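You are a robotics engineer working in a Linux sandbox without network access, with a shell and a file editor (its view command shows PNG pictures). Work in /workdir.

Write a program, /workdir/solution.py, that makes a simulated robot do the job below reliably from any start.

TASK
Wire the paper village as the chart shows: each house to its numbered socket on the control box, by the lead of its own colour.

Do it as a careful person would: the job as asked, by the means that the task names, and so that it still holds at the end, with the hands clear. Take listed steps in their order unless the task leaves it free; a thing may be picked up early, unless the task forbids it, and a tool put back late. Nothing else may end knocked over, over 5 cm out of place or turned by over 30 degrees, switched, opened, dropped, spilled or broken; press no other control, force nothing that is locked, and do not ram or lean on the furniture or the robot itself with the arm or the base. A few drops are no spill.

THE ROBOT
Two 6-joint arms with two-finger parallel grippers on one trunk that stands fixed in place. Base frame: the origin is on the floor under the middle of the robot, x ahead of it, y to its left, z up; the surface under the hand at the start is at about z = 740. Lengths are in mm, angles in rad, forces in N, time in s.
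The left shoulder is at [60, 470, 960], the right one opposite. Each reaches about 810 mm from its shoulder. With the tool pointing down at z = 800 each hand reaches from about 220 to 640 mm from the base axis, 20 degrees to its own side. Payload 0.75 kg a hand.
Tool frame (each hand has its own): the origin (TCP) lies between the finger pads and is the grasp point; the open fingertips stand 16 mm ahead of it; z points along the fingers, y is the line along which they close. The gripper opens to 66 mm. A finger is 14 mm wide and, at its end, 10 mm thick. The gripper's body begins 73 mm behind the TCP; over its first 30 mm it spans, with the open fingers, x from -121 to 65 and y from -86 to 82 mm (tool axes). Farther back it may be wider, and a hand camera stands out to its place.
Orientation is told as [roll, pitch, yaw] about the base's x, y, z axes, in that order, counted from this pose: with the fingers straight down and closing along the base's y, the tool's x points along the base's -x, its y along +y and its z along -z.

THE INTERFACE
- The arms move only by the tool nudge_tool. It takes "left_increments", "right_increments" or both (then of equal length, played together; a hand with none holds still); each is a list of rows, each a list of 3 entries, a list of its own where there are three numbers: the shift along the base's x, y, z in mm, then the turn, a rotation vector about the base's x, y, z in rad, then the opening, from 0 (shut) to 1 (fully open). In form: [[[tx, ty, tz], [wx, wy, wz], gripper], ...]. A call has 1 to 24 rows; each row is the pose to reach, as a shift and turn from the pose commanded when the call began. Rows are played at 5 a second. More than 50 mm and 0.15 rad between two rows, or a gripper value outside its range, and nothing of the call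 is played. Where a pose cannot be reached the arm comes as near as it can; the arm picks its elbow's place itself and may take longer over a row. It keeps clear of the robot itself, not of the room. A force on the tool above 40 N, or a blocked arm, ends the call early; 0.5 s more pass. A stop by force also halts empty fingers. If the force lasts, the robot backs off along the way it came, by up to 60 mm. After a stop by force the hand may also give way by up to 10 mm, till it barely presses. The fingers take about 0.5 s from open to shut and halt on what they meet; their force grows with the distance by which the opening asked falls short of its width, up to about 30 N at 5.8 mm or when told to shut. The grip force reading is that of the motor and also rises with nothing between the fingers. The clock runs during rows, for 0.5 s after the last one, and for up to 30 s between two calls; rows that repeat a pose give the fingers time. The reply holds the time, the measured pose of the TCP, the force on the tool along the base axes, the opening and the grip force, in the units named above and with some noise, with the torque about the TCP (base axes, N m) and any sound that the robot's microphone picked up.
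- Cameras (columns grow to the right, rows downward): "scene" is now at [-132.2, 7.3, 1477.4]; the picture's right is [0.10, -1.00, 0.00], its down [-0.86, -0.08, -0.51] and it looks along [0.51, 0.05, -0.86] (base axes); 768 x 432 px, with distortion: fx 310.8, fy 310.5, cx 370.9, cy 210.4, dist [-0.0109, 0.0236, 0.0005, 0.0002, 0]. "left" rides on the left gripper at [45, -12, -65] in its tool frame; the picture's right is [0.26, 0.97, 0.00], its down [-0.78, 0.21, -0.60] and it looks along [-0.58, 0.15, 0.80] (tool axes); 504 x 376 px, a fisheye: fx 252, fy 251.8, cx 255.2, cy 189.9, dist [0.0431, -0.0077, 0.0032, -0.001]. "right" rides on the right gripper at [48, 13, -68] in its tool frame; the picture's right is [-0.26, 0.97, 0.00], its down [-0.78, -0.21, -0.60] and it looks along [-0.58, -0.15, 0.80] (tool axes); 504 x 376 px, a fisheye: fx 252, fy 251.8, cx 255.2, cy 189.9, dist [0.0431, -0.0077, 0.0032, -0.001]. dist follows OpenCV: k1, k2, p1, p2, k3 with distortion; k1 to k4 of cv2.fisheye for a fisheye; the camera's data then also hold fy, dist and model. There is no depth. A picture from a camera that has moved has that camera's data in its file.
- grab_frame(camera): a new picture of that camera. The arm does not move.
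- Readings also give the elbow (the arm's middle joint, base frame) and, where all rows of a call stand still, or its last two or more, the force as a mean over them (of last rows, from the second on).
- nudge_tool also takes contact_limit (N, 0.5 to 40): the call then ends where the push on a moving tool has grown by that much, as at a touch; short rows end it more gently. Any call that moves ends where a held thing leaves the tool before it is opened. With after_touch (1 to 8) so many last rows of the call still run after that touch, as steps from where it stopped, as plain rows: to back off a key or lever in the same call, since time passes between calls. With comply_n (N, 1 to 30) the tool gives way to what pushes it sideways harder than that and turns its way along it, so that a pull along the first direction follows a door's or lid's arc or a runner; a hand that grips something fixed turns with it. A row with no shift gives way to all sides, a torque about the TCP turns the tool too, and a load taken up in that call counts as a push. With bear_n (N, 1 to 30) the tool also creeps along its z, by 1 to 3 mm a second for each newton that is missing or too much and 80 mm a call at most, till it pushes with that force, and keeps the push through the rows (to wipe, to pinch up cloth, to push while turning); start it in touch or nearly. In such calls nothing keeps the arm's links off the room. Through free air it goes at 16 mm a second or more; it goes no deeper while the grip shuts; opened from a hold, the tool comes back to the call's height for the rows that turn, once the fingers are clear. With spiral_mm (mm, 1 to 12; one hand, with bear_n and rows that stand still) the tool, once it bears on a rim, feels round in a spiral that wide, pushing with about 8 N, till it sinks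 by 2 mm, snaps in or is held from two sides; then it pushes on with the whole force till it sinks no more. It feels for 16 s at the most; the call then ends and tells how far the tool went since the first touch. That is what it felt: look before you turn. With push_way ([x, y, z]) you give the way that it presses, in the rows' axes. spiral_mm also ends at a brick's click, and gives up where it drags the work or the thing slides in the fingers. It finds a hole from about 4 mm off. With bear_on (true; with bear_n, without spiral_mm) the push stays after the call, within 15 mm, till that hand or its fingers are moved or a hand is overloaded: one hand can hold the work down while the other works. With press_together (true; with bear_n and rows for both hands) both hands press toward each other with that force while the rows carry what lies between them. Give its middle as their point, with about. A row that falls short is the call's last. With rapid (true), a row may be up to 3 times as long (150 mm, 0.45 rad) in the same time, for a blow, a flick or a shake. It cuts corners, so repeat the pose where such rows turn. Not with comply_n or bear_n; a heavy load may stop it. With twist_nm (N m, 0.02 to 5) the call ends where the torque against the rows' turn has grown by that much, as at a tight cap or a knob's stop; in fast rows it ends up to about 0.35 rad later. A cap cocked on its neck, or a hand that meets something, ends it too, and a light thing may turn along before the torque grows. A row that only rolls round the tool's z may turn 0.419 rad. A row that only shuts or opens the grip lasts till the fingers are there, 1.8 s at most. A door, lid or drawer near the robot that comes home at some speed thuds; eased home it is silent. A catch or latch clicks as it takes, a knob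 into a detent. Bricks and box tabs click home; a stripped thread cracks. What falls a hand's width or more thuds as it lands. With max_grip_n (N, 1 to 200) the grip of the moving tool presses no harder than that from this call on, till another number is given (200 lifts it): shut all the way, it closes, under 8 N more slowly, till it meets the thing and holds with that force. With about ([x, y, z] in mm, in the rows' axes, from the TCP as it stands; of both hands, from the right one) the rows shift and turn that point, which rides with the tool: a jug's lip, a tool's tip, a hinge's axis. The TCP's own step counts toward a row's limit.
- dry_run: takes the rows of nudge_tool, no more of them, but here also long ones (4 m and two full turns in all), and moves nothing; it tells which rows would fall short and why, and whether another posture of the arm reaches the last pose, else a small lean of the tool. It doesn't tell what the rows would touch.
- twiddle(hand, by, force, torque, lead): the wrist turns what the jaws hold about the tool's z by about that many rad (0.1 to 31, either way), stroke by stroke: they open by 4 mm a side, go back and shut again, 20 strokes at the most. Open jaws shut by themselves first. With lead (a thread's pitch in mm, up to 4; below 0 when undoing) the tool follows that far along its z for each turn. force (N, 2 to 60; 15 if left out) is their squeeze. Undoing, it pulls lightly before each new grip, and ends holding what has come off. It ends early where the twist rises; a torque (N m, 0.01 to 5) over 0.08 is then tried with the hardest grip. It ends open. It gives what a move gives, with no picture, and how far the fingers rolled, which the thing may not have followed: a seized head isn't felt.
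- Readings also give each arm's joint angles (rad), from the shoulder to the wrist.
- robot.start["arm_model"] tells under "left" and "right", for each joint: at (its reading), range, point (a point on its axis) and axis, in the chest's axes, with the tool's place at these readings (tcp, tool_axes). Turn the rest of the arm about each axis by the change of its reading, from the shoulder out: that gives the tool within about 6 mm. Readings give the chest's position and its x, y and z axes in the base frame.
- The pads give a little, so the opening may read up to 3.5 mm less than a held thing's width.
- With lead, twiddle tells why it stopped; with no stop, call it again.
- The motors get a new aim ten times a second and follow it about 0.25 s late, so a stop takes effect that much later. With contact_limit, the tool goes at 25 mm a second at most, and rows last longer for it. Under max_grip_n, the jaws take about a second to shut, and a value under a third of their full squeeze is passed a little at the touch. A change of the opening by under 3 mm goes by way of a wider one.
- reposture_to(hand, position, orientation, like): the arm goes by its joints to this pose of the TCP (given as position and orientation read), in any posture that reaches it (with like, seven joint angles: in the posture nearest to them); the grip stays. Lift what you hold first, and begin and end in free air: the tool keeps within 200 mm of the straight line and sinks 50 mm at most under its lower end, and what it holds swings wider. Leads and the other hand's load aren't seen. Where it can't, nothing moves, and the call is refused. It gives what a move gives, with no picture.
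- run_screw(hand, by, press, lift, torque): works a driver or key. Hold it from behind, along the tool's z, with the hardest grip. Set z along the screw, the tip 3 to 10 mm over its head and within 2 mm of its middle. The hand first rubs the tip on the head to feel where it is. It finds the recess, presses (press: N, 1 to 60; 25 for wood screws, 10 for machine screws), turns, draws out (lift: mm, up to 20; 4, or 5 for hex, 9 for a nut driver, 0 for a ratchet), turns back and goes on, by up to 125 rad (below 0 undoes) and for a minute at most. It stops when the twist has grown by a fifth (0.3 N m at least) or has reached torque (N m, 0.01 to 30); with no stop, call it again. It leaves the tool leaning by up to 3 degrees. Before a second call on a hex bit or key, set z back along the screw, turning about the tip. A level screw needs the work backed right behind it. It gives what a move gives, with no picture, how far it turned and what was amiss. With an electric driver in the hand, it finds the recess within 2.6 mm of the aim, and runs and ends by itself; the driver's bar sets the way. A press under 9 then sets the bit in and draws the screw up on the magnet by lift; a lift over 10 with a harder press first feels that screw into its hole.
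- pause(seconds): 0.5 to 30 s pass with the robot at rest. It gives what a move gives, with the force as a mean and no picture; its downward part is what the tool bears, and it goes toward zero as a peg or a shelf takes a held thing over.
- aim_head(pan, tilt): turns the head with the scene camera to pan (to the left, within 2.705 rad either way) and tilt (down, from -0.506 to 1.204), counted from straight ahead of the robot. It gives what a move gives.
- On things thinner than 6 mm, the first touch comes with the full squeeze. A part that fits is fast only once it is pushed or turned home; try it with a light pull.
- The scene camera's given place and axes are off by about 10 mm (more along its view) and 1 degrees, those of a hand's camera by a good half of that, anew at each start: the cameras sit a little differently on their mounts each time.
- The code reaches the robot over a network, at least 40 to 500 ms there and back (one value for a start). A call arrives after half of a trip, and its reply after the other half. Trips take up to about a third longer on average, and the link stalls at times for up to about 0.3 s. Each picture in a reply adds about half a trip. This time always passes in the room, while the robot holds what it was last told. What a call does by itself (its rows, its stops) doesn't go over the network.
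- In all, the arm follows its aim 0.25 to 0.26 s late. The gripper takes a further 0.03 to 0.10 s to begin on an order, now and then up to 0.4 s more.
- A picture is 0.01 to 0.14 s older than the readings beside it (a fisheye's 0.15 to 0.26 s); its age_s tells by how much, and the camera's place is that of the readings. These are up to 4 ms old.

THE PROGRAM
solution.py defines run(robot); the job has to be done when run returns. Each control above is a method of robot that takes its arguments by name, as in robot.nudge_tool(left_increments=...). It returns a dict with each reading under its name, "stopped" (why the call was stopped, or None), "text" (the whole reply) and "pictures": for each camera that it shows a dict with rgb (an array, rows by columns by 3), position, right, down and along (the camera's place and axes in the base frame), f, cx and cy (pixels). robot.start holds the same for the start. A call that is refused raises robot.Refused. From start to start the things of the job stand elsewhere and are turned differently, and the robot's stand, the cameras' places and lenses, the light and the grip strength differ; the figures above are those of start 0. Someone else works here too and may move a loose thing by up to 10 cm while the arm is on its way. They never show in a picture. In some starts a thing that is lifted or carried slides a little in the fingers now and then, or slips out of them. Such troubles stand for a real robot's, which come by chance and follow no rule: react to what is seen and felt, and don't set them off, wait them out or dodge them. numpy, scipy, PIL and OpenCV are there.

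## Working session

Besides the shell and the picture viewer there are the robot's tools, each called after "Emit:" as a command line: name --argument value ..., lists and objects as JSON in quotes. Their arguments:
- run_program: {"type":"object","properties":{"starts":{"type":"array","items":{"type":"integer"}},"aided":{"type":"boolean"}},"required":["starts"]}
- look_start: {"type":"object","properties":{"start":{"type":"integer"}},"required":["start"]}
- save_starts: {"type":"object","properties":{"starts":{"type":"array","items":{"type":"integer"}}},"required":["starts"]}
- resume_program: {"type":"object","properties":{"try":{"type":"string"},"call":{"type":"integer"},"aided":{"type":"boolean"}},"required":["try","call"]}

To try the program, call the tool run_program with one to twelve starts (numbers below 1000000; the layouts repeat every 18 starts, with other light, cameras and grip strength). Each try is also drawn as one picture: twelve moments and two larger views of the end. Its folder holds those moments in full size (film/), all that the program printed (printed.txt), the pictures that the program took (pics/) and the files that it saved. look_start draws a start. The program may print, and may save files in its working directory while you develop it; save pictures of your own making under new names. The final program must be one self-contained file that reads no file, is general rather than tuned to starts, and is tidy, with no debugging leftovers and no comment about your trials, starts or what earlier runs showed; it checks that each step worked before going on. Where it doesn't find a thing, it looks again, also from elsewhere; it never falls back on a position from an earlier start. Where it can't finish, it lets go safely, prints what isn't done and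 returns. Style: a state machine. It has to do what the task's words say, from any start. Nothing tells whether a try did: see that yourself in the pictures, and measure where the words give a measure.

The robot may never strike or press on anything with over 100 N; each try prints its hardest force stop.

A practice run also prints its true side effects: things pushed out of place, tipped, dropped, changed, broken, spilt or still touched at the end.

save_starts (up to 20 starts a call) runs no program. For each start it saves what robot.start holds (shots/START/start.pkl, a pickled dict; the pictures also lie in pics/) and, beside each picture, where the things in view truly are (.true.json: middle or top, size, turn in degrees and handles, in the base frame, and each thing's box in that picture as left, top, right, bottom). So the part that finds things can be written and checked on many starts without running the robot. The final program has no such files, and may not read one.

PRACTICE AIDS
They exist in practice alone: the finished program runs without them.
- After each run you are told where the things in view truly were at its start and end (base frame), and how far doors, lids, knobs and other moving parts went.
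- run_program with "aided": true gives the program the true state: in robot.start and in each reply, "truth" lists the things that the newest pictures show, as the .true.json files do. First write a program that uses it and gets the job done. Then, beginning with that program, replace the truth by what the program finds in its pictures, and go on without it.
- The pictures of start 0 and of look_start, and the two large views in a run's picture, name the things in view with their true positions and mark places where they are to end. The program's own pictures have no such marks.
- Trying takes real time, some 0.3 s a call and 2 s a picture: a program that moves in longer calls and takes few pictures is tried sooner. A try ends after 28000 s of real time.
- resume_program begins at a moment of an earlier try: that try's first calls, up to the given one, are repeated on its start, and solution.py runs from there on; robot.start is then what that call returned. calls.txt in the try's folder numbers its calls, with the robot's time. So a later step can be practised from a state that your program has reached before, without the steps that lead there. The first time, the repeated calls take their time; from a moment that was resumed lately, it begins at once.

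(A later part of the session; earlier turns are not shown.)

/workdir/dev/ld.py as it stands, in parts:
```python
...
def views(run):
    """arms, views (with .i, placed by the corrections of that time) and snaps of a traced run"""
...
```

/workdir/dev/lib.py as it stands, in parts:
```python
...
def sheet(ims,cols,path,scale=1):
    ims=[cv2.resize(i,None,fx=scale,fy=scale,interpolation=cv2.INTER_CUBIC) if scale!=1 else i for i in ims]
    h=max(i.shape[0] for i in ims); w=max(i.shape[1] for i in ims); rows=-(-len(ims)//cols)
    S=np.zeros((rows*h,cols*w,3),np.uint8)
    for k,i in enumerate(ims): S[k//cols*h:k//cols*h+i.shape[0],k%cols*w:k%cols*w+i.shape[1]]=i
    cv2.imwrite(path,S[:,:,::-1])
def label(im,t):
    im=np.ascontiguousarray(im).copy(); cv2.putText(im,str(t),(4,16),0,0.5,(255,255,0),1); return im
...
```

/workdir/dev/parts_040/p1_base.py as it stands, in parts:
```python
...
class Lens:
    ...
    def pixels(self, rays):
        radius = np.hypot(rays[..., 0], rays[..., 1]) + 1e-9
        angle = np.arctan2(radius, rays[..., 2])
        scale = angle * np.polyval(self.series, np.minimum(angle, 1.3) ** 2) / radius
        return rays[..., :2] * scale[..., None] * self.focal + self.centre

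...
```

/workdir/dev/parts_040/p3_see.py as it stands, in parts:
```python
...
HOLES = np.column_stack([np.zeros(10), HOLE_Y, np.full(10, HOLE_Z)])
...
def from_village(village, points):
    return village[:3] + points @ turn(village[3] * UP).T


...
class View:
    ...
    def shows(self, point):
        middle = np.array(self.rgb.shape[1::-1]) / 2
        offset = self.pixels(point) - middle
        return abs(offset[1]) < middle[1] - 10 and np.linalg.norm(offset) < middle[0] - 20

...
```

```bash
cd /workdir/dev; cat parts/p8*.py
```

```text
# ---------------------------------------------------------------- the job

MOST_ROUNDS = 70
MOST_HINDRANCES = 20
ROW_LIMIT = 24
SEAT_GAP = 4.0
DOUBTFUL_GAP = {hole: 1.6 if hole in HOUSES else 1.1 for hole in HOUSES + SOCKETS}
FARTHEST_PERCH = 460.0
FREE = np.zeros(3)
AIMS = ((0, 1), (0, 2.5), (1.5, 2), (-1.5, 2), (0, 4), (0, -1))
PUSH_PROFILE = np.array([0.3, 0.5, 0.7, 0.9, 1.0, 1.0, 1.0, 0.7, 0.4, 0.1])
LOOKOUTS = ((-130, 220, 1030, -15, -11, 0), (-60, 260, 980, 10, -15, 0), (-130, 260, 1000, 15, -32, 0),
            (-100, 140, 940, 0, -8, 0))


def degrees_pose(x, y, z, yaw, lean, roll):
    return np.r_[x, y, z, np.radians([yaw, lean, roll])]


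class Hindered(Exception):
    """A motion was stopped, or there is no way for it."""


class Wiring:
    """The state machine. Each state is a method that returns the next state, or None at the end."""

    def __init__(self, robot):
        self.robot = robot
        self.arms = [Arm(side, robot.start) for side in SIDES]
        self.views = []
        self.village = None
        self.wanted = {}
        self.seated = set()
        self.heard = set()
        self.inspected = False
        self.counts = Counter()
        self.bad_places = {colour: np.zeros((0, 3)) for colour in COLOURS}
        self.table = self.step = self.hold = None

    def run(self):
        state = self.find_village
        while state:
            try:
                state = state()
            except (Hindered, self.robot.Refused) as trouble:
                print("hindered:", trouble)
                self.counts["hindrances"] += 1
                state = self.recover if self.counts["hindrances"] < MOST_HINDRANCES + 5 else self.report

    # ------------------------------------------------------------ moving and looking

    @property
    def room(self):
        return Room(self.village, self.seated)

    def send(self, rows):
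        reply = self.robot.nudge_tool(**{arm.side + "_increments": rows[arm] for arm in rows})
        self.heard.update(re.findall(r"snap|pop", " ".join(re.findall(r"heard:.*", reply["text"]))))
        for arm in self.arms:
            arm.read(reply)
        if reply["stopped"]:
            for arm in rows:
                arm.note_stop()
            raise Hindered(reply["stopped"])

    def move(self, corners, pace=35, bearing=FREE):
        """Move these arms together, each through its corners, by at most pace mm a row."""
        if not corners:
            return
        paths = {arm: route([arm.origin(), *map(arm.unwound, poses)], pace) for arm, poses in corners.items()}
        rows = np.arange(max(map(len, paths.values())) + 1)
        for part in np.array_split(rows, -(-len(rows) // ROW_LIMIT)):
            self.send({arm: arm.rows(path[np.minimum(part, len(path) - 1)], bearing, 0.0)
                       for arm, path in paths.items()})
            if any(arm.is_astray() for arm in paths):
                raise Hindered("a hand didn't get where it was sent")

    def travel(self, goals, pace=35):
        ways = {arm: self.room.way(arm, goal) for arm, goal in goals.items()
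                if np.abs((arm.pose() - arm.unwound(goal)) * [1, 1, 1, 100, 100, 100]).max() > 8}
        if any(way is None for way in ways.values()):
            raise Hindered("no free way")
        self.move(ways, pace)

    def settle(self, arm, pose, tolerance):
        for _ in range(3):
            if np.abs(arm.pose() - pose)[:3].max() < tolerance:
                break
            self.move({arm: [pose]}, 15)

    def set_fingers(self, arm, opening):
        arm.opening = opening
        self.send({arm: [[[0, 0, 0], [0, 0, 0], opening / FULL_OPENING]] * 2})

    def look(self, arm):
        return View(arm, self.robot.grab_frame(camera=arm.side)["pictures"][arm.side])

    def look_and_adjust(self, arm):
        view = self.look(arm)
        view.holes = match_holes(view, self.village, 12)
        view.note_holes()
        if view.holes:
            self.village = adjust(self.arms, self.village)
            view.update()
        return view

    def look_for_plugs(self, arm, colour):
        view = self.look_and_adjust(arm)
        table = Table(self.village, self.seated, [colour])
        table.add(view)
        return table.plugs(colour)

    def beside(self, x, y, z, yaw, lean, roll):
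        """For both arms, poses mirrored about the middle of the row of houses; x and y count from there."""
        poses = {}
        for arm in self.arms:
            for further in range(0, 200, 15):
                place = [x, MIDDLE_Y + arm.sign * (y + further), z - TABLE_Z]
                poses[arm] = degrees_pose(*from_village(self.village, np.array(place)),
                                          arm.sign * yaw, lean, arm.sign * roll)
                if arm.reaches(poses[arm]):
                    break
        return poses

    def make_room(self, arm, places):
        """Park the other arm clear of the places where this one is going to work."""
        for other, perch in self.beside(*LOOKOUTS[0]).items():
            if other is not arm:
                outward = max(other.sign * perch[1], *(other.sign * place[1] + 260 for place in places))
                perch[1] = other.sign * min(outward, FARTHEST_PERCH)
                self.travel({other: perch})

    def holding(self):
        return not isinstance(self.step, Tug) and self.step.arm.opening == 0 and 8 < self.step.arm.width < 14.5

    def shun(self, place):
        self.bad_places[self.step.colour] = np.vstack([self.bad_places[self.step.colour], place])

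    def setback(self, what):
        print(f"{self.step.colour} lead: {what}")
        self.counts[self.step.colour] += 1

    # ------------------------------------------------------------ states: getting to know the scene

    def find_village(self):
        again = self.counts["surveys"]
        self.counts["surveys"] += 1
        if again > 2:
            return self.finish
        for arm in self.arms:
            arm.forget_corrections()
        self.views = []
        for x, y, z, lean in ((400, 0, 990, 55), (360, 0, 900, 40), (330, -70, 920, 35), (330, 70, 920, 35)):
            self.move({arm: [degrees_pose(x, y + arm.sign * (130 + 30 * again) - 30, z, 0, lean - 8 * again, 0)]
                       for arm in self.arms})
            for arm in self.arms:
                view = self.look(arm)
                view.holes = match_row_of_holes(view)
                self.views.append(view)
            if z < 950 and all(any(view.holes for view in self.views if view.arm is arm) for arm in self.arms):
                break
        best = max(self.views, key=lambda view: len(view.holes))
        if not best.holes:
            return self.find_village
        places = best.on_plane(np.array(list(best.holes.values())), (TABLE_Z + HOLE_Z) * UP, UP)
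        guess = np.r_[(places - HOLES[list(best.holes)]).mean(0), 0.0]
        self.village = calibrate(self.arms, self.views, guess)
        return self.measure_arms

    def measure_arms(self):
        for place in ((-110, 260, 850, -25, 22, 8), (-110, 190, 830, 40, 25, -15), (-110, 250, 815, 70, 12, -20),
                      (-130, 270, 900, 0, 5, 10)):
            self.travel(self.beside(*place))
            self.views += [self.look(arm) for arm in self.arms]
        self.village = calibrate(self.arms, self.views, self.village)
        for arm in self.arms:
            views = [view for view in self.views if view.arm is arm]
            if len(arm.sightings) < 10 or sum(bool(view.holes) for view in views) < 3 or strain([arm]) > 80:
                return self.find_village
            arm.white = white_of(views, self.village)
        return self.read_chart

    def read_chart(self):
        for place in (None, (-90, 130, 1010, 0, 60, 0), (-60, 240, 1040, -15, 50, 0), (-130, 170, 960, 15, 55, 0)):
            if place:
                self.travel(self.beside(*place))
                self.views += [self.look_and_adjust(arm) for arm in self.arms]
            houses = house_colours(self.views, self.village)
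            readings = Counter(tuple(row) for row in (chart_colours(view, self.village) for view in self.views) if row)
            if houses and readings:
                sockets = readings.most_common(1)[0][0]
                self.wanted = dict(zip(HOUSES + SOCKETS, houses + list(sockets)))
                print("houses:", *houses, "- sockets 1 to 5:", *sockets)
                self.views = []
                return self.look_over_table
        return self.find_village

    # ------------------------------------------------------------ states: what to do next

    def holes_of(self, colour, seated):
        return [hole for hole in self.wanted if self.wanted[hole] == colour and (hole in self.seated) == seated]

    def look_over_table(self):
        self.step = None
        self.counts["rounds"] += 1
        if "pop" in self.heard or len(self.seated) == len(HOLES):
            return self.inspect
        if self.counts["rounds"] > MOST_ROUNDS:
            return self.finish
        loose = Counter(colour for hole, colour in self.wanted.items() if hole not in self.seated)
        begun = {colour for colour in loose if loose[colour] == 1}
        self.table = Table(self.village, self.seated, begun if begun and not self.counts["searches"] else loose)
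        for place in LOOKOUTS:
            self.travel(self.beside(*place))
            for arm in self.arms:
                self.table.add(self.look(arm))
            found = {colour: self.table.plugs(colour)[:loose[colour]] for colour in self.table.colours}
            picks = {plug: self.picks_of(plug, plugs) for plugs in found.values() for plug in plugs}
            if sum(plug.likeness > 0.54 and bool(picks[plug]) for plug in picks) == sum(map(loose.get, found)):
                break
        for colour, plugs in found.items():
            found[colour] = [plug for plug in plugs if picks[plug] or plug.likeness > 0.5]
        if any(not found[colour] for colour in begun) and not self.inspected:
            return self.inspect
        self.step = self.choose_step(found, picks)
        if self.step:
            self.inspected = False
            return self.approach if isinstance(self.step, Pick) else self.tug
        self.counts["searches"] += 1
        return self.inspect if self.counts["searches"] < 5 else self.finish

    def choose_step(self, found, picks):
        """Free the plugs that can't be picked up, then take the leads in turn from the village outward."""
        steps = []
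        for colour, plugs in found.items():
            stuck = [plug.centre for plug in plugs if not picks[plug]]
            anchors = from_village(self.village, HOLES[self.holes_of(colour, True)])
            unseen = 2 - len(anchors) - len(plugs)
            rank = 4 * self.counts[colour] + 15 * unseen - 60 * len(anchors) - 20 * bool(stuck)
            steps += [(rank + min(self.village[0] - plug.centre[0] for plug in plugs) / 6 + pick.cost / 3, pick)
                      for plug in plugs for pick in picks[plug]]
            if not plugs and self.inspected:
                stuck, rank = self.table.far_end(colour, anchors), rank + 100
            if stuck:
                cable = self.table.cable(colour)
                tugs = [Tug(self.room, arm, self.table, colour, cable, np.array(stuck), anchors,
                            self.bad_places[colour]) for arm in self.arms]
                steps += [(rank + 10 * self.counts[colour, "tugs"] - 5 + min(tug.cost, 200) / 10, tug)
                          for tug in tugs if np.isfinite(tug.cost)]
        return min(steps, key=lambda entry: entry[0])[1] if steps else None

    def picks_of(self, plug, plugs):
        """The possible picks of this plug; their cost includes the ways of the whole lead and the crowding."""
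        tries = (np.linalg.norm(self.bad_places[plug.colour] - plug.centre, axis=1) < 25).sum()
        holes = self.holes_of(plug.colour, False)
        places = dict(zip(holes, from_village(self.village, HOLES[holes])))
        picks = []
        for arm, hole in product(self.arms, holes if tries < 2 else []):
            pick = Pick(self.room, arm, plug, hole, 1.5)
            pick.cost += np.linalg.norm(plug.centre - places[hole]) / 15
            pick.cost += 2.5 * max(0, 7 - room_for_fingers(self.table, plug.colour, plug.centre, plug.yaw))
            for other, other_hole in product(set(plugs) - {plug}, set(holes) - {hole}):
                pick.cost += np.linalg.norm(other.centre - places[other_hole]) / 15
                pick.cost += max(0, np.linalg.norm(other.centre - places[hole]) - LEAD_LENGTH) / 5
            if np.isfinite(pick.cost):
                picks.append(pick)
        return picks

    # ------------------------------------------------------------ states: one plug

    def touch_down(self):
        """From above the step's place, set the fingertips lightly on the table and shut them."""
        step, arm = self.step, self.step.arm
        self.move({arm: [step.pose(25), step.pose(11)]}, 15)
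        self.settle(arm, step.pose(11), 3.0)
        for above in (-2.5, -5.5, -8.5):
            self.move({arm: [step.pose(above)]}, 6, -UP)
            if arm.load > 5.5:
                break
        if arm.load > 13:
            self.send({arm: arm.rows([arm.origin()] * 2, -UP, 9 - arm.load)})
        self.set_fingers(arm, 0)

    def tug(self):
        step, arm = self.step, self.step.arm
        self.counts[step.colour, "tugs"] += 1
        self.shun(step.point)
        self.make_room(arm, [step.point, step.target])
        arm.opening = PICK_OPENING
        self.travel({arm: step.pose(HOVER)})
        view = self.look_and_adjust(arm)
        self.table.add(view)
        points, yaws, doubts = self.table.cable(step.colour, [view])
        yaws = np.full_like(yaws, step.yaw)
        misses = np.linalg.norm(points - step.point, axis=1) + 4 * doubts
        near = (misses < 22) & can_pick(self.room, arm, points, yaws, step.stance)
        if near.any():
            step.point = points[near][(misses + crowding(self.table, step.colour, points, yaws))[near].argmin()]
        self.touch_down()
        if arm.width > 0.5:
            self.move({arm: step.path()}, 20)
        else:
            self.setback("cable not gripped")
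        self.set_fingers(arm, PICK_OPENING)
        return self.look_over_table

    def approach(self):
        arm, colour, hole = self.step.arm, self.step.colour, self.step.hole
        self.make_room(arm, [self.step.plug.centre, from_village(self.village, HOLES[hole])])
        arm.opening = PICK_OPENING
        for _ in range(3):
            expected = self.step.plug
            self.travel({arm: self.step.pose(HOVER)})
            plugs = self.look_for_plugs(arm, colour)
            plug = min(plugs, key=lambda plug: expected.off_sight(plug.centre), default=None)
            if plug is None or np.linalg.norm(plug.centre - expected.centre) > 130:
                break
            plug.meet(expected)
            self.step = Pick(self.room, arm, plug, hole)
            if np.isinf(self.step.cost):
                break
            if np.linalg.norm(plug.centre - expected.centre) < 20 and abs(wrap(plug.yaw - expected.yaw)) < 0.3:
                return self.grasp
        self.setback("no plug where it can be picked up")
        self.shun(expected.centre)
        return self.look_over_table

    def grasp(self):
        step, arm = self.step, self.step.arm
        self.touch_down()
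        if not self.holding():
            self.setback("plug not gripped")
            return self.leave_lying
        self.move({arm: [step.pose(HOVER)]}, 15)
        self.hold = Hold(step.stance[0])
        self.hold.measure(self.look(arm), step.colour)
        if self.hold.tangled and self.counts[step.colour, "tangles"] < 3:
            return self.put_back
        if not self.hold.is_sound():
            self.setback("plug lies badly in the fingers")
        return self.carry if self.can_seat() else self.lay_down

    def put_back(self):
        """Set a plug down that has brought up another lead; it has to be drawn clear of that first."""
        self.setback("another lead came up with the plug")
        self.counts[self.step.colour, "tangles"] += 1
        self.shun(self.step.plug.centre)
        self.move({self.step.arm: [self.step.pose(3)]}, 10, -UP)
        return self.leave_lying

    def leave_lying(self):
        self.shun(self.step.plug.centre)
        self.set_fingers(self.step.arm, PICK_OPENING)
        self.move({self.step.arm: [self.step.pose(HOVER)]}, 15)
        return self.look_over_table

    def seating_roll(self):
        return roll_for(self.room, self.step.arm, self.step.hole, self.hold.centre, self.hold.lean)

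    def can_seat(self):
        return self.holding() and self.hold.is_sound() and self.seating_roll() is not None

    def at_hole(self, gap, aside=0.0, above=0.0):
        return plug_pose(self.village, self.step.hole, self.hold.centre, self.hold.lean, self.seating_roll(),
                         [-gap, aside, above])

    def gap(self):
        """By how many mm the held plug is short of its seat."""
        return (self.at_hole(0) - self.step.arm.pose())[:3] @ heading(self.village[3])

    def press(self, gaps, forces, aside, above):
        """Bring the held plug to these gaps, a row for each, bearing toward the hole with these forces."""
        arm, seat = self.step.arm, self.at_hole(0, aside, above)
        path = np.array([shifted(seat, -gap * heading(self.village[3])) for gap in gaps])
        try:
            self.send({arm: arm.rows(path, heading(self.village[3]), forces)})
        except Hindered as stop:
            print("push ended early:", stop)

    def push(self, aside=0.0, above=0.0):
        """Push the held plug home if its pin has found the hole. Returns whether it snapped in."""
        self.heard.discard("snap")
        for force, inside in ((12, PIN - 0.5), (20, PIN - 2.5)):
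            if self.holding() and self.gap() < inside and "snap" not in self.heard:
                self.press([5, 3, 1, 0, 0, 0, 0, 0, 0, 0], force * PUSH_PROFILE, aside, above)
        return "snap" in self.heard

    def carry(self):
        self.travel({self.step.arm: self.at_hole(PIN + 24, above=20)}, 25)
        return self.insert

    def insert(self):
        step, arm = self.step, self.step.arm
        for aside, above in AIMS:
            self.move({arm: [self.at_hole(PIN + 16, above=-3)]}, 12)
            self.hold.measure(self.look_and_adjust(arm), step.colour)
            if not self.can_seat():
                break
            for gap in (PIN + 9, PIN + 3):
                self.move({arm: [self.at_hole(gap, aside, above)]}, 8)
            self.press([11, 9.5, 8, 6.5, 6.5, 6.5], [0, 0, 1.5, 3, 3, 3], aside, above)
            if self.push(aside, above) or self.gap() < 1.5 or not self.holding():
                return self.let_go
            self.move({arm: [self.at_hole(PIN + 22)]}, 8)
        self.setback("plug didn't go in")
        return self.lay_down

    def push_home(self):
        """Grip a plug that stands out from its seat, and push it in."""
        step, arm = self.step, self.step.arm
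        self.counts[step.hole, "pushes"] += 1
        self.hold = Hold(step.lean)
        goal = self.at_hole(step.gap)
        over = shifted(goal, -HOVER * frame_of(goal)[1][:, 2])
        self.make_room(arm, [goal])
        arm.opening = PICK_OPENING
        self.travel({arm: over})
        self.settle(arm, over, 3.0)
        self.move({arm: [goal]}, 10)
        self.settle(arm, goal, 2.0)
        self.set_fingers(arm, 0)
        if self.push() or self.gap() < 4 or not self.holding():
            return self.let_go
        self.move({arm: [self.at_hole(PIN + 22)]}, 8)
        return self.insert

    def let_go(self):
        step, arm = self.step, self.step.arm
        self.set_fingers(arm, 20)
        self.move({arm: [shifted(arm.pose(), -35 * arm.frame()[1][:, 2])]}, 12)
        gap = gap_of([self.look(arm)], self.village, step.hole, step.colour)
        if gap is None or gap > SEAT_GAP:
            self.setback("plug not seen in its seat")
            return self.inspect
        self.seated.add(step.hole)
        return self.look_over_table

    def lay_down(self):
        """Lay the held plug on a free place from which it is easy to pick up for its hole."""
        step, arm, room = self.step, self.step.arm, self.room
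        if not self.holding():
            self.setback("plug lost")
            self.set_fingers(arm, PICK_OPENING)
            return self.inspect
        spots = grid(self.village[0] - np.arange(70, TABLE_DEPTH - 55, 12), self.village[1] + np.arange(-440, 340, 25),
                     [LYING_Z], np.radians([-70, -35, 0, 35, 70]))
        centres, yaws = spots[:, :3], spots[:, 3]
        here = arm.pose()
        costs = np.linalg.norm(centres - here[:3], axis=1) / 50 + np.abs(wrap(yaws - here[3]))
        costs += 1.5 * np.maximum(14 - room_for_fingers(self.table, step.colour, centres, yaws), 0)
        costs += 4 * (np.linalg.norm(centres[:, None] - self.bad_places[step.colour], axis=2) < 40).sum(1)
        for anchor in from_village(self.village, HOLES[self.holes_of(step.colour, True)]):
            costs += np.maximum(np.linalg.norm(centres - anchor, axis=1) - 400, 0)
        usual, stance = np.radians([20, 0]), np.array([np.clip(here[4], 0.1, 0.7), 0.0])
        takers = [can_pick(room, other, centres, yaws + turned, usual, 5.0) for other in self.arms
                  if usual_roll(room, other, step.hole, usual[0]) is not None for turned in (-0.25, 0.25)]
        costs += 100 * ~np.reshape(takers, (-1, 2, len(costs))).all(1).any(0)
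        costs += 1000 * ~can_pick(room, arm, centres, yaws, stance)
        centre, yaw = centres[costs.argmin()], yaws[costs.argmin()]
        if isinstance(step, Pick):
            self.shun(step.plug.centre)
        self.travel({arm: pick_pose(centre - 20 * heading(yaw), yaw, stance, HOVER)}, 25)
        self.move({arm: [pick_pose(centre, yaw, stance, 2)]}, 10, -UP)
        self.set_fingers(arm, PICK_OPENING)
        self.move({arm: [pick_pose(centre, yaw, stance, HOVER)]}, 15)
        return self.look_over_table

    # ------------------------------------------------------------ states: troubles and the end

    def turn_wrist_back(self, arm):
        """Lift a hand whose wrist has turned over, and bring the arm into its usual posture."""
        _, y, z = arm.frame()[0]
        top = max(z, TABLE_Z + 260)
        self.send({arm: [[[0, 0, rise], [0, 0, 0], arm.opening / FULL_OPENING] for rise in np.linspace(0, top - z, 9)]})
        arm.read(self.robot.reposture_to(hand=arm.side, position=[350, y, top], orientation=[0, 0, 0],
                                         like=self.robot.start[arm.side + "_joint angles"]))
        arm.aim = arm.pose()

    def recover(self):
        """After a stop: back off, lay down what is held, and see what still holds."""
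        step = self.step
        if step:
            self.counts[step.colour] += 1
            if self.holding() and self.counts["hindrances"] % 3:
                pose = step.arm.pose()
                self.move({step.arm: [shifted(pose, 10 * UP - 25 * heading(pose[3]))]}, 8)
                return self.lay_down
            self.set_fingers(step.arm, PICK_OPENING)
        for arm in self.arms:
            if arm.turned_over:
                self.turn_wrist_back(arm)
        self.move({arm: [shifted(arm.pose(), -35 * arm.frame()[1][:, 2])] for arm in self.arms
                   if arm.pose()[2] < TABLE_Z + 200}, 12)
        if self.counts["hindrances"] > MOST_HINDRANCES:
            return self.finish
        return self.inspect if self.wanted else self.find_village

    def inspect(self):
        """See anew which plugs are seated, and whether one has to be pushed home."""
        self.step = None
        self.heard.clear()
        self.inspected = True
        views = []
        for place in ((-30, 290, 930, 0, 0, 0), (-30, 130, 930, 0, 0, 0), (-90, 220, 890, 0, 15, 0)):
            self.travel(self.beside(*place))
            views += [self.look(arm) for arm in self.arms]
        gaps = {hole: gap_of(views, self.village, hole, colour) for hole, colour in self.wanted.items()}
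        gaps = {hole: gap for hole, gap in gaps.items() if gap is not None}
        self.seated = {hole for hole in gaps if gaps[hole] <= SEAT_GAP}
        for hole in sorted(gaps, key=gaps.get, reverse=True):
            pushes = self.counts[hole, "pushes"]
            if gaps[hole] > DOUBTFUL_GAP[hole] + 0.6 * pushes and pushes < 5:
                room = Room(self.village, self.seated - {hole})
                nudges = [Nudge(room, arm, self.wanted[hole], hole, gaps[hole]) for arm in self.arms]
                self.step = min(nudges, key=lambda nudge: nudge.cost - nudge.arm.sign * HOLE_Y[hole] / 1e4)
                if np.isfinite(self.step.cost):
                    self.seated.discard(hole)
                    return self.push_home
        return self.finish if len(self.seated) == len(HOLES) else self.look_over_table

    def finish(self):
        self.step = None
        if self.wanted:
            self.travel(self.beside(*LOOKOUTS[0]))
        return self.report

    def report(self):
        if not self.wanted:
            print("not done: couldn't make out the village and its chart; nothing is wired")
        elif len(self.seated) == len(HOLES):
            print("done: every house is wired to its socket")
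        for hole in sorted(set(self.wanted) - self.seated):
            place = "its house" if hole in HOUSES else f"socket {SOCKETS.index(hole) + 1}"
            print(f"not done: the {self.wanted[hole]} lead isn't plugged into {place}")
        return None


def run(robot):
    Wiring(robot).run()
```

```bash
cd /workdir/dev; cat t31.py t39.py ld.py; cat ../runs/040_start125/printed.txt | head -60; wc ../runs/040_start125/trace.txt; grep -n -i "gap\|push_home\|seat" ../runs/040_start125/trace.txt | head -80
```

```text
from ld import *
import sys
run=sys.argv[1]; ids=list(map(int,sys.argv[2:]))
A,get,L,S=views(run)
ids=[i for i in ids if L[i][0]=='grab_frame']
sheet([label(get(i).rgb.astype(np.uint8),i) for i in ids],3,'v/h.png')
import glob,cv2,sys
from lib import sheet,label
ims=[]
for r in sys.argv[1:]:
    fs=sorted(glob.glob('/workdir/runs/%s/pics/*right.png'%r),key=lambda f:int(f.split('/')[-1].split('_')[0]))
    for f in fs[-3:]: ims.append(label(cv2.imread(f)[:300,60:,::-1],r[-2:]+' '+f[-13:-4]))
sheet(ims,3,'v/h.png')
import pickle,sys,glob,time
for f in sorted(glob.glob('/workdir/dev/parts/p*.py')): exec(compile(open(f).read(),f,'exec'))
from lib import sheet,label
np.set_printoptions(suppress=True,precision=1,linewidth=200)
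def load(run):
    L=pickle.load(open(run+'/log.pkl','rb')); A={s:Arm(s,L[0][2]) for s in SIDES}; V=[]; T={}
    for i,(n,k,o) in enumerate(L):
        if 'left_position' in o:
            for s in SIDES: A[s].read(o)
        for c,p in o.get('pictures',{}).items():
            if c in SIDES: v=View(A[c],p); v.i=i; v.truth=o.get('truth',[]); V.append(v)
    return A,V
RUNS=[f'/workdir/runs/014_start{s}' for s in range(9)]+[f'/workdir/runs/015_start{s}' if s!=15 else '/workdir/runs/013_start15' for s in range(9,18)]
def views(run):
    """arms, views (with .i, placed by the corrections of that time) and snaps of a traced run"""
    run='/workdir/runs/'+run
    L=pickle.load(open(run+'/log.pkl','rb')); S=pickle.load(open(run+'/snaps.pkl','rb')); A={s:Arm(s,L[0][2]) for s in SIDES}
    F=dict(zip([i for i,l in enumerate(L) if l[0]=='grab_frame'],[f for f in sorted(glob.glob(run+'/pics/*.png'),key=lambda f:int(f.split('/')[-1].split('_')[0])) if '/000_' not in f]))
    def get(i,side=None):
        n,k,o=L[i]; side=side or k['camera']; p=dict(o['pictures'][side]); p['rgb']=cv2.imread(F[i] if i else run+'/pics/000_%s.png'%side)[:,:,::-1]
        sn=[s for s in S if s[0]>=i] or S[-1:]; sn=sn[0]
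        for a,e,w in zip(A.values(),sn[3],sn[4]): a.errors,a.white=e,w
        v=View(A[side],p); v.i=i; v.truth=o.get('truth',[]); v.village=sn[2]; v.seated=sn[5]; return v
    return A,get,L,S
96 blue lead: plug not gripped
190 blue lead: plug not seen in its seat
199 push_home right blue hole 7 gap 3.8
208 blue lead: plug not seen in its seat
217 push_home right blue hole 7 gap 4.0
227 blue lead: plug not seen in its seat
236 push_home right blue hole 7 gap 4.0
247 blue lead: plug not seen in its seat
256 push_home right blue hole 7 gap 4.0
265 blue lead: plug not seen in its seat
274 push_home right blue hole 7 gap 4.5
285 blue lead: plug not seen in its seat
473 done: every house is wired to its socket
473 rounds 17 t 837.5 cpu 207
  600 11526 54410 ../runs/040_start125/trace.txt
60:57 t137    press 3 gap 5.4 (0, 1)
62:58 t140    press 12.0 gap -1.4 (0, 1)
66:61 t143    seat 8 green gap 0.75 
90:81 t177    press 3 gap 5.6 (0, 1)
92:82 t180    press 12.0 gap -2.0 (0, 1)
96:85 t183    seat 3 green gap 1.25 
155:138 t307    press 3 gap 6.8 (0, 1)
157:139 t310    press 12.0 gap -0.8 (0, 1)
161:142 t312    seat 1 yellow gap 1.0 
184:161 t346    press 3 gap 5.5 (0, 1)
186:162 t348    press 12.0 gap -1.6 (0, 1)
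190:165 t351    seat 2 yellow gap 0.75 
214:185 t389    press 3 gap 6.2 (0, 1)
216:186 t392    press 12.0 gap 0.6 (0, 1)
218:187 t394    press 20.0 gap 0.2 (0, 1)
222:190 t397    seat 7 blue gap 4.5 
223:190 t397 !! blue lead: plug not seen in its seat
231:199 t406    ins 1 yellow gap 1.25
232:199 t406    ins 7 blue gap 3.75
233:199 t406    ins 8 green gap 0.75
234:199 t406    ins 2 yellow gap 0.75
235:199 t406    ins 3 green gap 0.75
236:199 t406 == push_home right blue hole 7 gap 3.8 cpu 132
243:205 t420    press 12.0 gap 2.1 (0.0, 0.0)
247:208 t423    seat 7 blue gap 4.5 
248:208 t423 !! blue lead: plug not seen in its seat
256:217 t432    ins 1 yellow gap 1.0
257:217 t432    ins 7 blue gap 4.0
258:217 t432    ins 8 green gap 1.0
259:217 t432    ins 2 yellow gap 0.5
260:217 t432    ins 3 green gap 0.75
261:217 t432 == push_home right blue hole 7 gap 4.0 cpu 136
268:223 t446    press 12.0 gap 4.6 (0.0, 0.0)
270:224 t448    press 20.0 gap 3.9 (0.0, 0.0)
274:227 t451    seat 7 blue gap 4.75 
275:227 t451 !! blue lead: plug not seen in its seat
283:236 t460    ins 1 yellow gap 1.25
284:236 t460    ins 7 blue gap 4.0
285:236 t460    ins 8 green gap 0.75
286:236 t460    ins 2 yellow gap 0.75
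287:236 t460    ins 3 green gap 0.5
288:236 t460 == push_home right blue hole 7 gap 4.0 cpu 140
296:243 t475    press 12.0 gap 3.8 (0.0, 0.0)
298:244 t478    press 20.0 gap 3.3 (0.0, 0.0)
302:247 t480    seat 7 blue gap 5.0 
303:247 t480 !! blue lead: plug not seen in its seat
311:256 t489    ins 1 yellow gap 1.25
312:256 t489    ins 7 blue gap 4.0
313:256 t489    ins 8 green gap 1.0
314:256 t489    ins 2 yellow gap 0.5
315:256 t489    ins 3 green gap 0.75
316:256 t489 == push_home right blue hole 7 gap 4.0 cpu 144
322:261 t502    press 12.0 gap 3.0 (0.0, 0.0)
324:262 t505    press 20.0 gap 2.1 (0.0, 0.0)
328:265 t507    seat 7 blue gap 5.0 
329:265 t507 !! blue lead: plug not seen in its seat
337:274 t516    ins 1 yellow gap 1.0
338:274 t516    ins 7 blue gap 4.5
339:274 t516    ins 8 green gap 1.0
340:274 t516    ins 2 yellow gap 0.5
341:274 t516    ins 3 green gap 1.0
342:274 t516 == push_home right blue hole 7 gap 4.5 cpu 148
350:281 t530    press 12.0 gap 1.9 (0.0, 0.0)
352:282 t533    press 20.0 gap 0.7 (0.0, 0.0)
356:285 t536    seat 7 blue gap 5.75 
357:285 t536 !! blue lead: plug not seen in its seat
365:294 t545    ins 1 yellow gap 1.0
366:294 t545    ins 7 blue gap 4.5
367:294 t545    ins 8 green gap 1.0
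368:294 t545    ins 2 yellow gap 0.75
369:294 t545    ins 3 green gap 0.75
393:314 t585    press 3 gap 5.3 (0, 1)
395:315 t588    press 12.0 gap -2.1 (0, 1)
399:318 t590    seat 6 blue gap 2.25 
426:347 t631    ins 1 yellow gap 1.5
427:347 t631    ins 8 green gap 1.0
428:347 t631    ins 2 yellow gap 0.5
429:347 t631    ins 3 green gap 0.75
430:347 t631    ins 6 blue gap 0.75
452:364 t659    press 3 gap 5.6 (0, 1)
```

```bash
cd /workdir/dev; python t39.py 040_start120 040_start128 040_start156
```

```text
(no output)
```

View /workdir/dev/v/h.png

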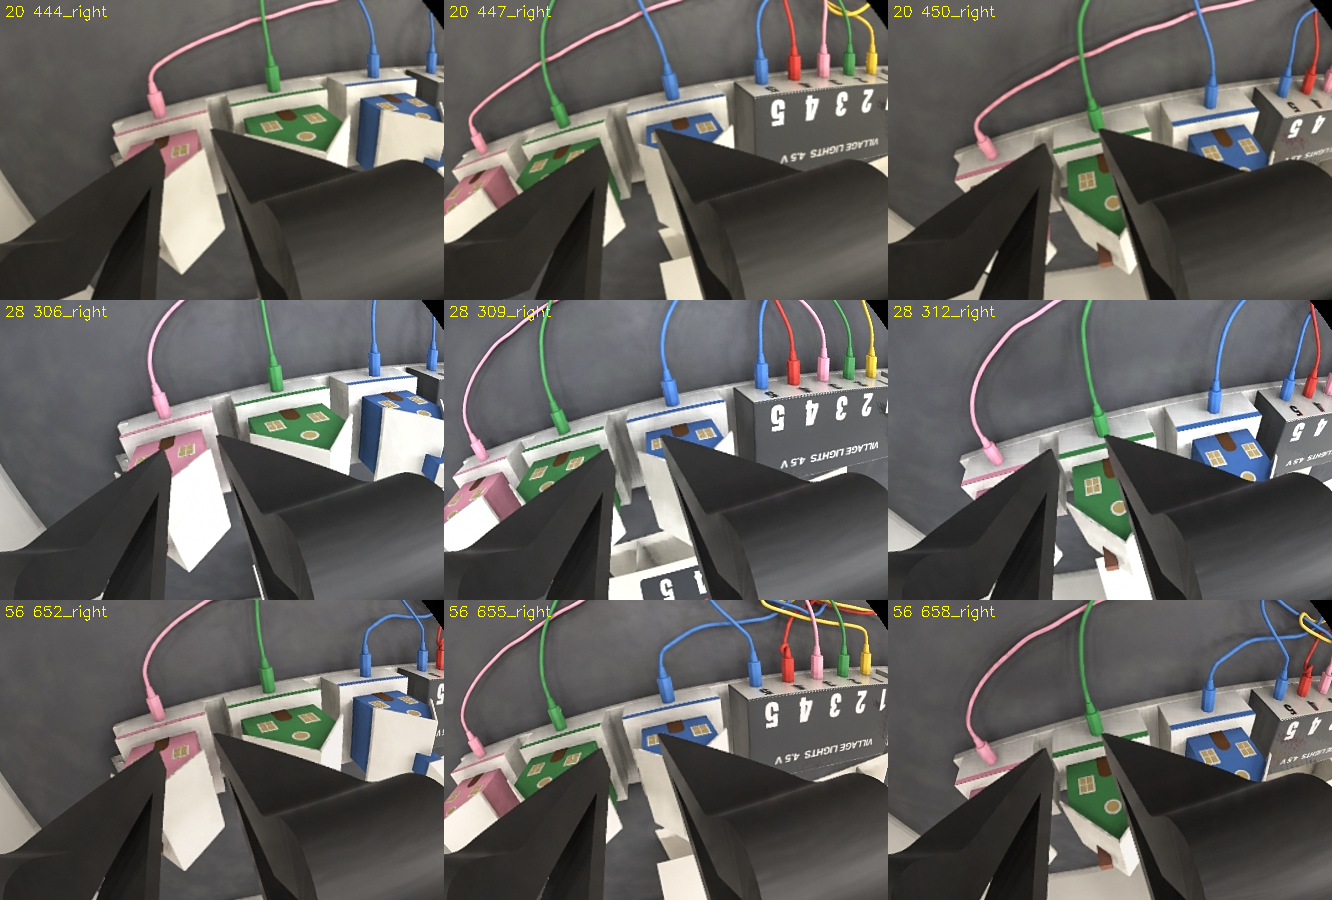

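```bash
cd /workdir/dev; sed -n 195,235p ../runs/040_start125/trace.txt; sed -n 356,600p ../runs/040_start125/trace.txt | grep -v "   *$" | grep "==\|ins\|seat\|!!\|heard" | head -90
```

```text
169 t363    r 8 [ 406.4 -305.7  980.   -10.   -15.    -0. ] e [ 1.1  2.7  0.3  0.2  0.5 -0.2] F [-5.1 -2.1 -1. ] w 19.4
171 t363 == approach right blue hole 7 [292.5 -84.  746.5] yaw 8 L0.61 stance [25.  0.] cost 25.5 cpu 126
171 t363    plugs r(270,234,0|87 0.66) r(221,-288,0|-97 0.65) b(416,123,0|2 0.62) b(292,-83,0|7 0.61) p(314,-201,0|-93 0.66) p(306,322,0|91 0.61)
172 t369    l 8 [ 336.8  176.  1030.   -15.   -11.     0. ] e [ 1.3  0.7  2.4 -0.3  0.2 -0.4] F [ 2.1 -2.2 -1.4] w 19.6
173 t373    r 15 [289.5 -84.4 792.5   7.9  25.    0. ] e [-0.9 -5.5 -2.5  0.6 -0.1 -0.7] F [1.  0.7 2. ] w 23.6
174 t373 == grasp right blue hole 7 [294.8 -85.8 746.5] yaw 5 L0.83 stance [25.  0.] cost 0.0 cpu 127
175 t375    r 4 [291.8 -86.  758.5   5.   25.    0. ] e [ 0.3 -1.3 -1.3 -0.1  0.2  0.1] F [-0.5 -5.2  1.8] w 23.6
176 t376    r 4 [291.8 -86.  745.    5.   25.    0. ] e [ 0.5 -0.9  2.2 -0.3  0.3 -0. ] F [-2.  -5.5  6.3] w 23.7
177 t378    r 2 [291.8 -86.  745.    5.   25.    0. ] e [ 0.3 -0.5  2.3 -0.3  0.3 -0. ] F [-1.5 -5.3  4.8] w 11.8
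178 t379    r 5 [291.8 -86.  792.5   5.   25.    0. ] e [-0.4  1.5  0.   0.1 -0.3 -0.4] F [-1.2  0.3 -4.1] w 11.8
179 t379    hold [ 2.3  0.3 -0.7  0. ] lean 25 L0.67 holes [] 
179 t379 == carry  cpu 128
180 t383    r 11 [ 418.6 -150.8  794.7   -0.    25.     0. ] e [-2.8  0.6 -1.6 -0.  -0.3  0.3] F [-2.8 -4.1  1.5] w 11.7
180 t383 == insert  cpu 128
181 t384    r 4 [ 426.6 -150.8  771.7   -0.    25.     0. ] e [-0.2  1.4  0.2 -0.2  0.1  0.3] F [-3.6 -4.2  1.8] w 11.7
182 t384    hold [ 2.9  0.3 -1.2 -0.6] lean 24 L0.64 holes [5, 7, 9] 
183 t386    r 3 [ 433.4 -150.7  776.2    0.    24.4    0. ] e [-1.3  0.1 -1.3  0.5 -0.2 -0.3] F [-3.5 -2.7  0.6] w 11.7
184 t387    r 2 [ 439.4 -150.7  776.2    0.    24.4    0. ] e [-0.9 -0.6 -0.1 -0.  -0.  -0.2] F [-3.2 -3.6  2.3] w 11.7
185 t389    r 6 [ 445.9 -150.7  776.2    0.    24.4    0. ] e [ 0.3 -0.4 -1.   0.1 -0.1  0.2] F [-7.  -3.7  0.2] w 11.7
185 t389    press 3 gap 6.2 (0, 1)
186 t392    r 10 [ 452.4 -150.7  776.2    0.    24.4    0. ] e [-0.6 -0.1 -0.9 -0.6 -0.3 -0.2] F [-5.7 -0.9  3.5] w 11.7
186 t392    press 12.0 gap 0.6 (0, 1)
187 t394    r 10 [ 452.4 -150.7  776.2    0.    24.4    0. ] e [-0.2 -0.3 -1.   0.1 -0.1 -0. ] F [-8.8 -3.6  6.2] w 11.7
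187 t394    press 20.0 gap 0.2 (0, 1)
187 t394 == let_go  cpu 129
188 t396    r 2 [ 452.4 -150.7  776.2    0.    24.4    0. ] e [ 3.9 -1.7  0.3  0.1  0.3  0.1] F [-4.6 -3.2  1.7] w 19.6
189 t397    r 4 [ 441.7 -152.5  808.3    0.1   24.7    0.1] e [1.2 1.8 1.3 0.3 0.1 0.1] F [ 4.9  5.2 -3.3] w 19.5
190 t397    seat 7 blue gap 4.5 
190 t397 !! blue lead: plug not seen in its seat
190 t397 == inspect  cpu 129
191 t400    l 10 [437.1 244.6 930.    0.    0.    0. ] e [-2.3  2.3 -5.2  0.2 -1.3  0.2] F [ 0.4 -0.3  2. ] w 19.6
191 t400    r 10 [ 437.4 -335.4  930.     0.     0.    -0. ] e [ 0.9  3.5  3.1 -0.5 -0.6  0.6] F [-4.7 -1.6 -0.8] w 19.5
194 t403    l 8 [437.2  84.6 930.    0.    0.    0. ] e [-1.2 -1.7 -5.6 -0.3  0.4  0.9] F [-5.8  6.9 -0.9] w 19.6
194 t403    r 8 [ 437.3 -175.4  930.     0.     0.    -0. ] e [ 2.3  3.3 -2.9  0.2  0.6 -0.7] F [-5.  -4.1 -1.1] w 19.5
197 t406    l 7 [377.1 174.6 890.    0.   15.    0. ] e [ 0.5  1.2  2.8 -0.1  0.2 -0.8] F [ 4.3 -4.1 -1.2] w 19.6
197 t406    r 7 [ 377.4 -265.4  890.     0.    15.    -0. ] e [0.3 0.2 4.2 0.2 0.3 0.4] F [ 3.7  3.2 -1. ] w 19.5
199 t406    ins 1 yellow gap 1.25
199 t406    ins 7 blue gap 3.75
199 t406    ins 8 green gap 0.75
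199 t406    ins 2 yellow gap 0.75
199 t406    ins 3 green gap 0.75
285 t536    seat 7 blue gap 5.75 
285 t536 !! blue lead: plug not seen in its seat
285 t536 == inspect  cpu 149
294 t545    ins 1 yellow gap 1.0
294 t545    ins 7 blue gap 4.5
294 t545    ins 8 green gap 1.0
294 t545    ins 2 yellow gap 0.75
294 t545    ins 3 green gap 0.75
294 t545 == look_over_table  cpu 152
300 t557 == approach left blue hole 6 [415.  126.8 746.5] yaw -1 L0.63 stance [30.  0.] cost 15.7 cpu 161
303 t567 == grasp left blue hole 6 [413.9 123.7 746.5] yaw -1 L0.68 stance [30.  0.] cost 0.4 cpu 163
308 t574 == carry  cpu 164
309 t579 == insert  cpu 164
315 t588    l 10 [453.7 -62.3 775.7  -0.   30.2  -5. ] e [ 2.1  0.6 -1.5  0.   0.  -0. ] F [-6.1  9.   0.6] w 11.6 heard: snap
315 t588 == let_go  cpu 165
318 t590    seat 6 blue gap 2.25 
318 t590 == look_over_table  cpu 165
330 t606 == tug right blue [ 359.3 -138.7  746.5] yaw 358 -> [ 257.5 -258.7] stance [5. 0.] cost 2.2 cpu 172
337 t621    r 17 [ 254.5 -258.5  773.6   -2.4    5.     0. ] e [ 0.1 -0.7  5.2  0.3 -0.   0.6] F [0.8 0.  2.5] w 1.8 heard: pop
338 t622 == look_over_table  cpu 173
338 t622 == inspect  cpu 173
347 t631    ins 1 yellow gap 1.5
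347 t631    ins 8 green gap 1.0
347 t631    ins 2 yellow gap 0.5
347 t631    ins 3 green gap 0.75
347 t631    ins 6 blue gap 0.75
347 t631 == look_over_table  cpu 176
350 t636 == approach right blue hole 7 [ 347.6 -260.7  746.5] yaw 18 L0.63 stance [ 25. -10.] cost 30.1 cpu 178
352 t641 == grasp right blue hole 7 [ 348.1 -261.6  746.5] yaw 20 L0.76 stance [ 25. -15.] cost 3.5 cpu 179
358 t648 == carry  cpu 179
359 t652 == insert  cpu 179
365 t661    r 10 [ 456.2 -151.   779.2   -0.    36.     0. ] e [ 1.2  0.1 -0.5  0.3 -0.2 -0.3] F [-6.3 -4.1  3.1] w 11.7 heard: snap
365 t661 == let_go  cpu 181
368 t664    seat 7 blue gap 0.75 
368 t664 == look_over_table  cpu 181
371 t668 == approach left pink hole 4 [307.1 323.1 746.5] yaw 91 L0.56 stance [25.  0.] cost 38.8 cpu 184
374 t678 == grasp left pink hole 4 [306.6 321.5 746.5] yaw 91 L0.79 stance [25.  0.] cost 0.0 cpu 185
379 t685 == carry  cpu 186
380 t690 == insert  cpu 186
386 t699    l 10 [455.7   9.5 774.2  -0.   25.9   0. ] e [ 0.8  0.3 -1.4  0.5 -0.2  0.1] F [-5.4  3.   6.7] w 11.4 heard: snap
386 t699 == let_go  cpu 187
389 t702    seat 4 pink gap 1.0 
389 t702 == look_over_table  cpu 187
398 t713 == approach right pink hole 9 [ 306.3 -181.9  746.5] yaw -89 L0.55 stance [25.  0.] cost 34.0 cpu 192
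402 t724 == grasp right pink hole 9 [ 306.7 -183.   746.5] yaw -88 L0.79 stance [25.  0.] cost 0.2 cpu 193
407 t731 == carry  cpu 193
408 t736 == insert  cpu 194
414 t745    r 10 [ 453.3 -370.9  776.8   -0.1   24.4   -5. ] e [ 0.2  0.2 -0.6  0.  -0.3 -0. ] F [-6.8 -0.1  6.2] w 11.7 heard: snap
414 t745 == let_go  cpu 195
417 t748    seat 9 pink gap 0.75 
417 t748 == look_over_table  cpu 195
420 t751 == approach right red hole 5 [ 221.9 -288.5  746.5] yaw -96 L0.66 stance [ 15. -15.] cost 42.1 cpu 197
424 t762 == grasp right red hole 5 [ 221.3 -288.5  746.5] yaw -94 L0.84 stance [ 15. -15.] cost 4.5 cpu 198
430 t769 == carry  cpu 198
432 t776 == insert  cpu 198
438 t785    r 10 [451.8 -26.8 780.1  -0.1  15.9   0. ] e [ 1.3  0.1 -0.8  0.   0.1 -0.1] F [0.8 4.4 2.2] w 11.4 heard: snap
438 t785 == let_go  cpu 199
441 t787    seat 5 red gap 1.0 
441 t787 == look_over_table  cpu 199
444 t791 == approach left red hole 0 [267.6 215.  746.5] yaw 75 L0.65 stance [25. 10.] cost 15.7 cpu 201
448 t801 == grasp left red hole 0 [266.2 213.7 746.5] yaw 73 L0.82 stance [25. 10.] cost 1.6 cpu 202
453 t807 == carry  cpu 202
454 t813 == insert  cpu 202
460 t822    l 10 [451.9 279.6 778.2  -0.   25.4   0. ] e [ 0.3  0.2 -1.1  0.2  0.1  0.3] F [-4.4  1.   4.9] w 11.4 heard: snap
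460 t822 == let_go  cpu 204
463 t824    seat 0 red gap 1.25 
463 t824 == look_over_table  cpu 204
463 t824 == inspect  cpu 204
472 t833    ins 0 red gap 1.5
472 t833    ins 1 yellow gap 1.0
472 t833    ins 7 blue gap 0.75
472 t833    ins 8 green gap 1.0
472 t833    ins 9 pink gap 0.75
472 t833    ins 2 yellow gap 0.75
472 t833    ins 3 green gap 0.75
472 t833    ins 4 pink gap 0.5
472 t833    ins 5 red gap 0.5
472 t833    ins 6 blue gap 0.75
472 t833 == finish  cpu 207
473 t838 !! done: every house is wired to its socket
473 t838 !! rounds 17 t 837.5 cpu 207
```

```bash
cd /workdir/dev; cat > t73.py <<'E'
from ld import *
A,get,L,S=views('040_start125')
ims=[]
for i in range(178,300):
    if L[i][0]=='grab_frame' and L[i][1]['camera']=='right':
        v=get(i); p=v.pixels(from_village(v.village,HOLES[7]-[12,0,0])).astype(int)
        if v.shows(from_village(v.village,HOLES[7])):
            im=cv2.getRectSubPix(v.rgb.astype(np.uint8),(110,110),(float(p[0]),float(p[1])))
            ims.append(label(cv2.resize(im,None,fx=3,fy=3,interpolation=cv2.INTER_CUBIC),i))
sheet(ims[:12],4,'v/h.png')
E
python t73.py
```

```text
(no output)
```

View /workdir/dev/v/h.png

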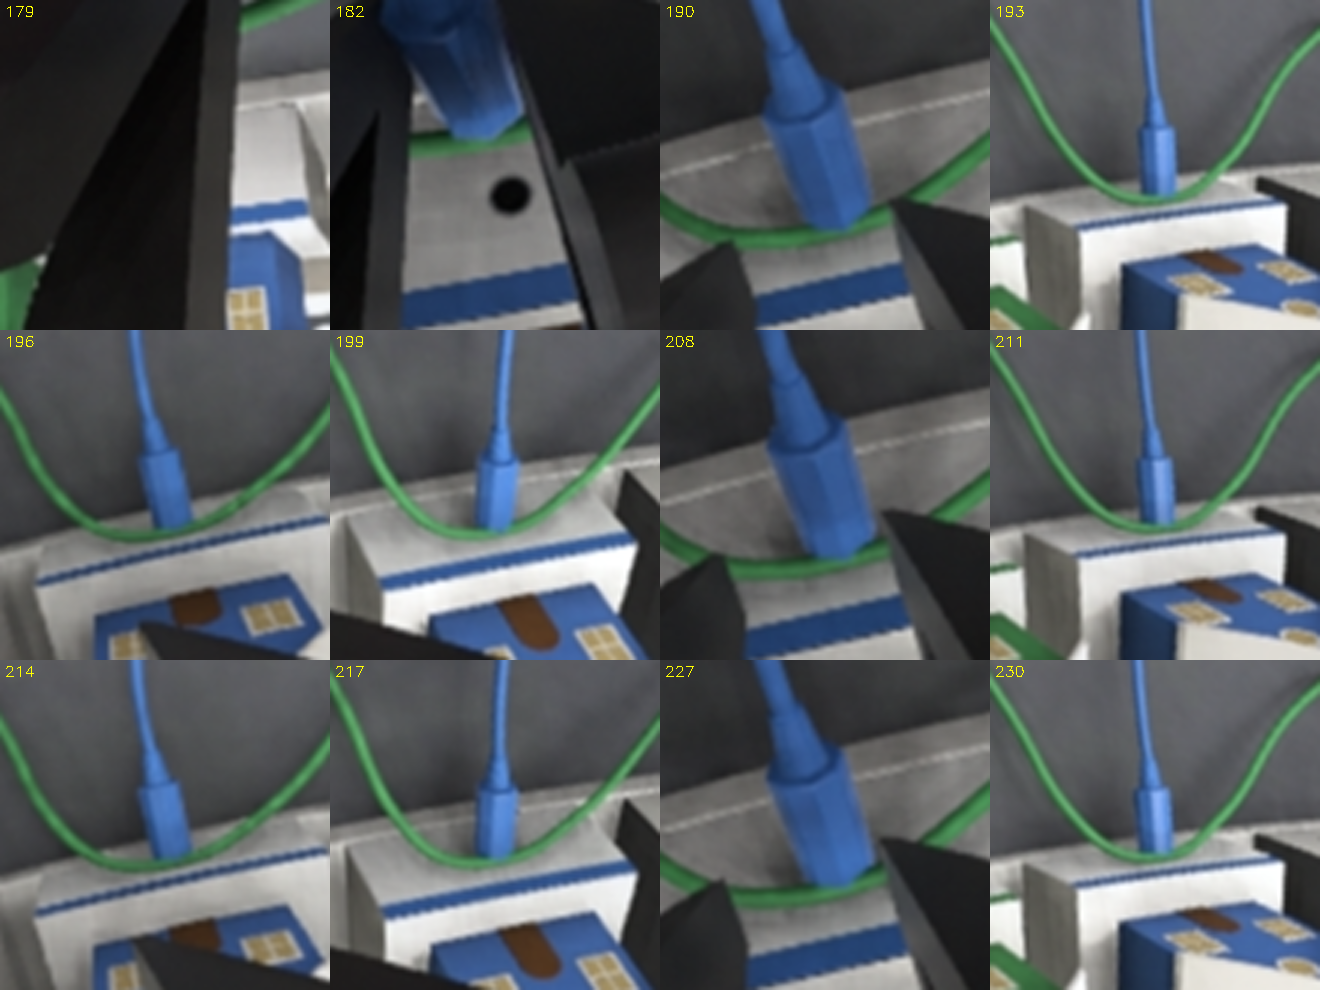

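```bash
cd /workdir/dev; python t31.py 040_start125 170 171 174 179 182 190 347 352 358 361; grep -c "" /dev/null; for f in ../runs/0[123]*_start*/trace.txt ../runs/040*/trace.txt; do n=$(grep -E "(seat|ins) [0-9] [a-z]+ gap ([3-9]\.|2\.[5-9])" $f | wc -l); [ $n -gt 0 ] && echo $f $n $(grep -E "(seat|ins) [0-9] [a-z]+ gap ([3-9]\.|2\.[5-9])" $f | awk '{print $1":"$3$4"="$7}' | head -8); done; ls ../runs/*/trace.txt | wc -l
```

```text
0
../runs/019_start22/trace.txt 6 292:ins7=2.5 310:ins7=2.5 330:ins0=2.5 330:ins7=2.5 330:ins6=2.5 350:ins7=2.5
../runs/019_start23/trace.txt 1 233:seat0=3.0
../runs/019_start25/trace.txt 1 263:seat0=2.5
../runs/019_start29/trace.txt 6 315:ins6=2.5 333:ins8=3.0 333:ins6=2.5 351:ins8=3.0 351:ins6=2.5 369:ins6=2.5
../runs/019_start30/trace.txt 1 127:seat2=2.5
../runs/019_start34/trace.txt 14 332:ins0=8.0 332:ins8=2.5 352:ins0=8.5 352:ins8=4.5 370:ins8=4.5 388:ins8=2.5 388:ins9=3.0 456:ins0=9.5
../runs/019_start41/trace.txt 22 224:ins1=2.5 224:ins1=2.5 364:ins0=3.0 364:ins0=3.5 364:ins0=2.5 364:ins1=3.0 383:ins0=3.0 383:ins0=3.5
../runs/020_start41/trace.txt 1 9:ins7=2.5
../runs/024_start38/trace.txt 1 412:seat9=2.5
../runs/024_start44/trace.txt 21 330:ins7=8.25 384:ins4=3.5 438:ins4=3.0 479:seat7=5.5 488:ins7=4.75 497:seat7=5.25 506:ins7=4.5 516:seat7=5.0
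../runs/025_start66/trace.txt 1 311:ins2=3.25
../runs/025_start74/trace.txt 2 268:seat8=3.0 286:seat8=2.5
../runs/025_start77/trace.txt 1 221:seat4=2.75
../runs/033_start1020/trace.txt 1 160:seat1=4.5
../runs/033_start1064/trace.txt 2 269:seat8=2.75 287:seat8=2.5
../runs/033_start1074/trace.txt 1 337:seat8=2.5
../runs/033_start1076/trace.txt 3 215:seat4=9.75 364:seat8=2.5 504:seat6=3.25
../runs/033_start83/trace.txt 1 537:seat0=2.5
../runs/039_start112/trace.txt 1 115:seat6=2.75
../runs/040_start125/trace.txt 12 190:seat7=4.5 199:ins7=3.75 208:seat7=4.5 217:ins7=4.0 227:seat7=4.75 236:ins7=4.0 247:seat7=5.0 256:ins7=4.0
../runs/040_start156/trace.txt 2 448:seat5=3.75 546:ins5=3.25
84
```

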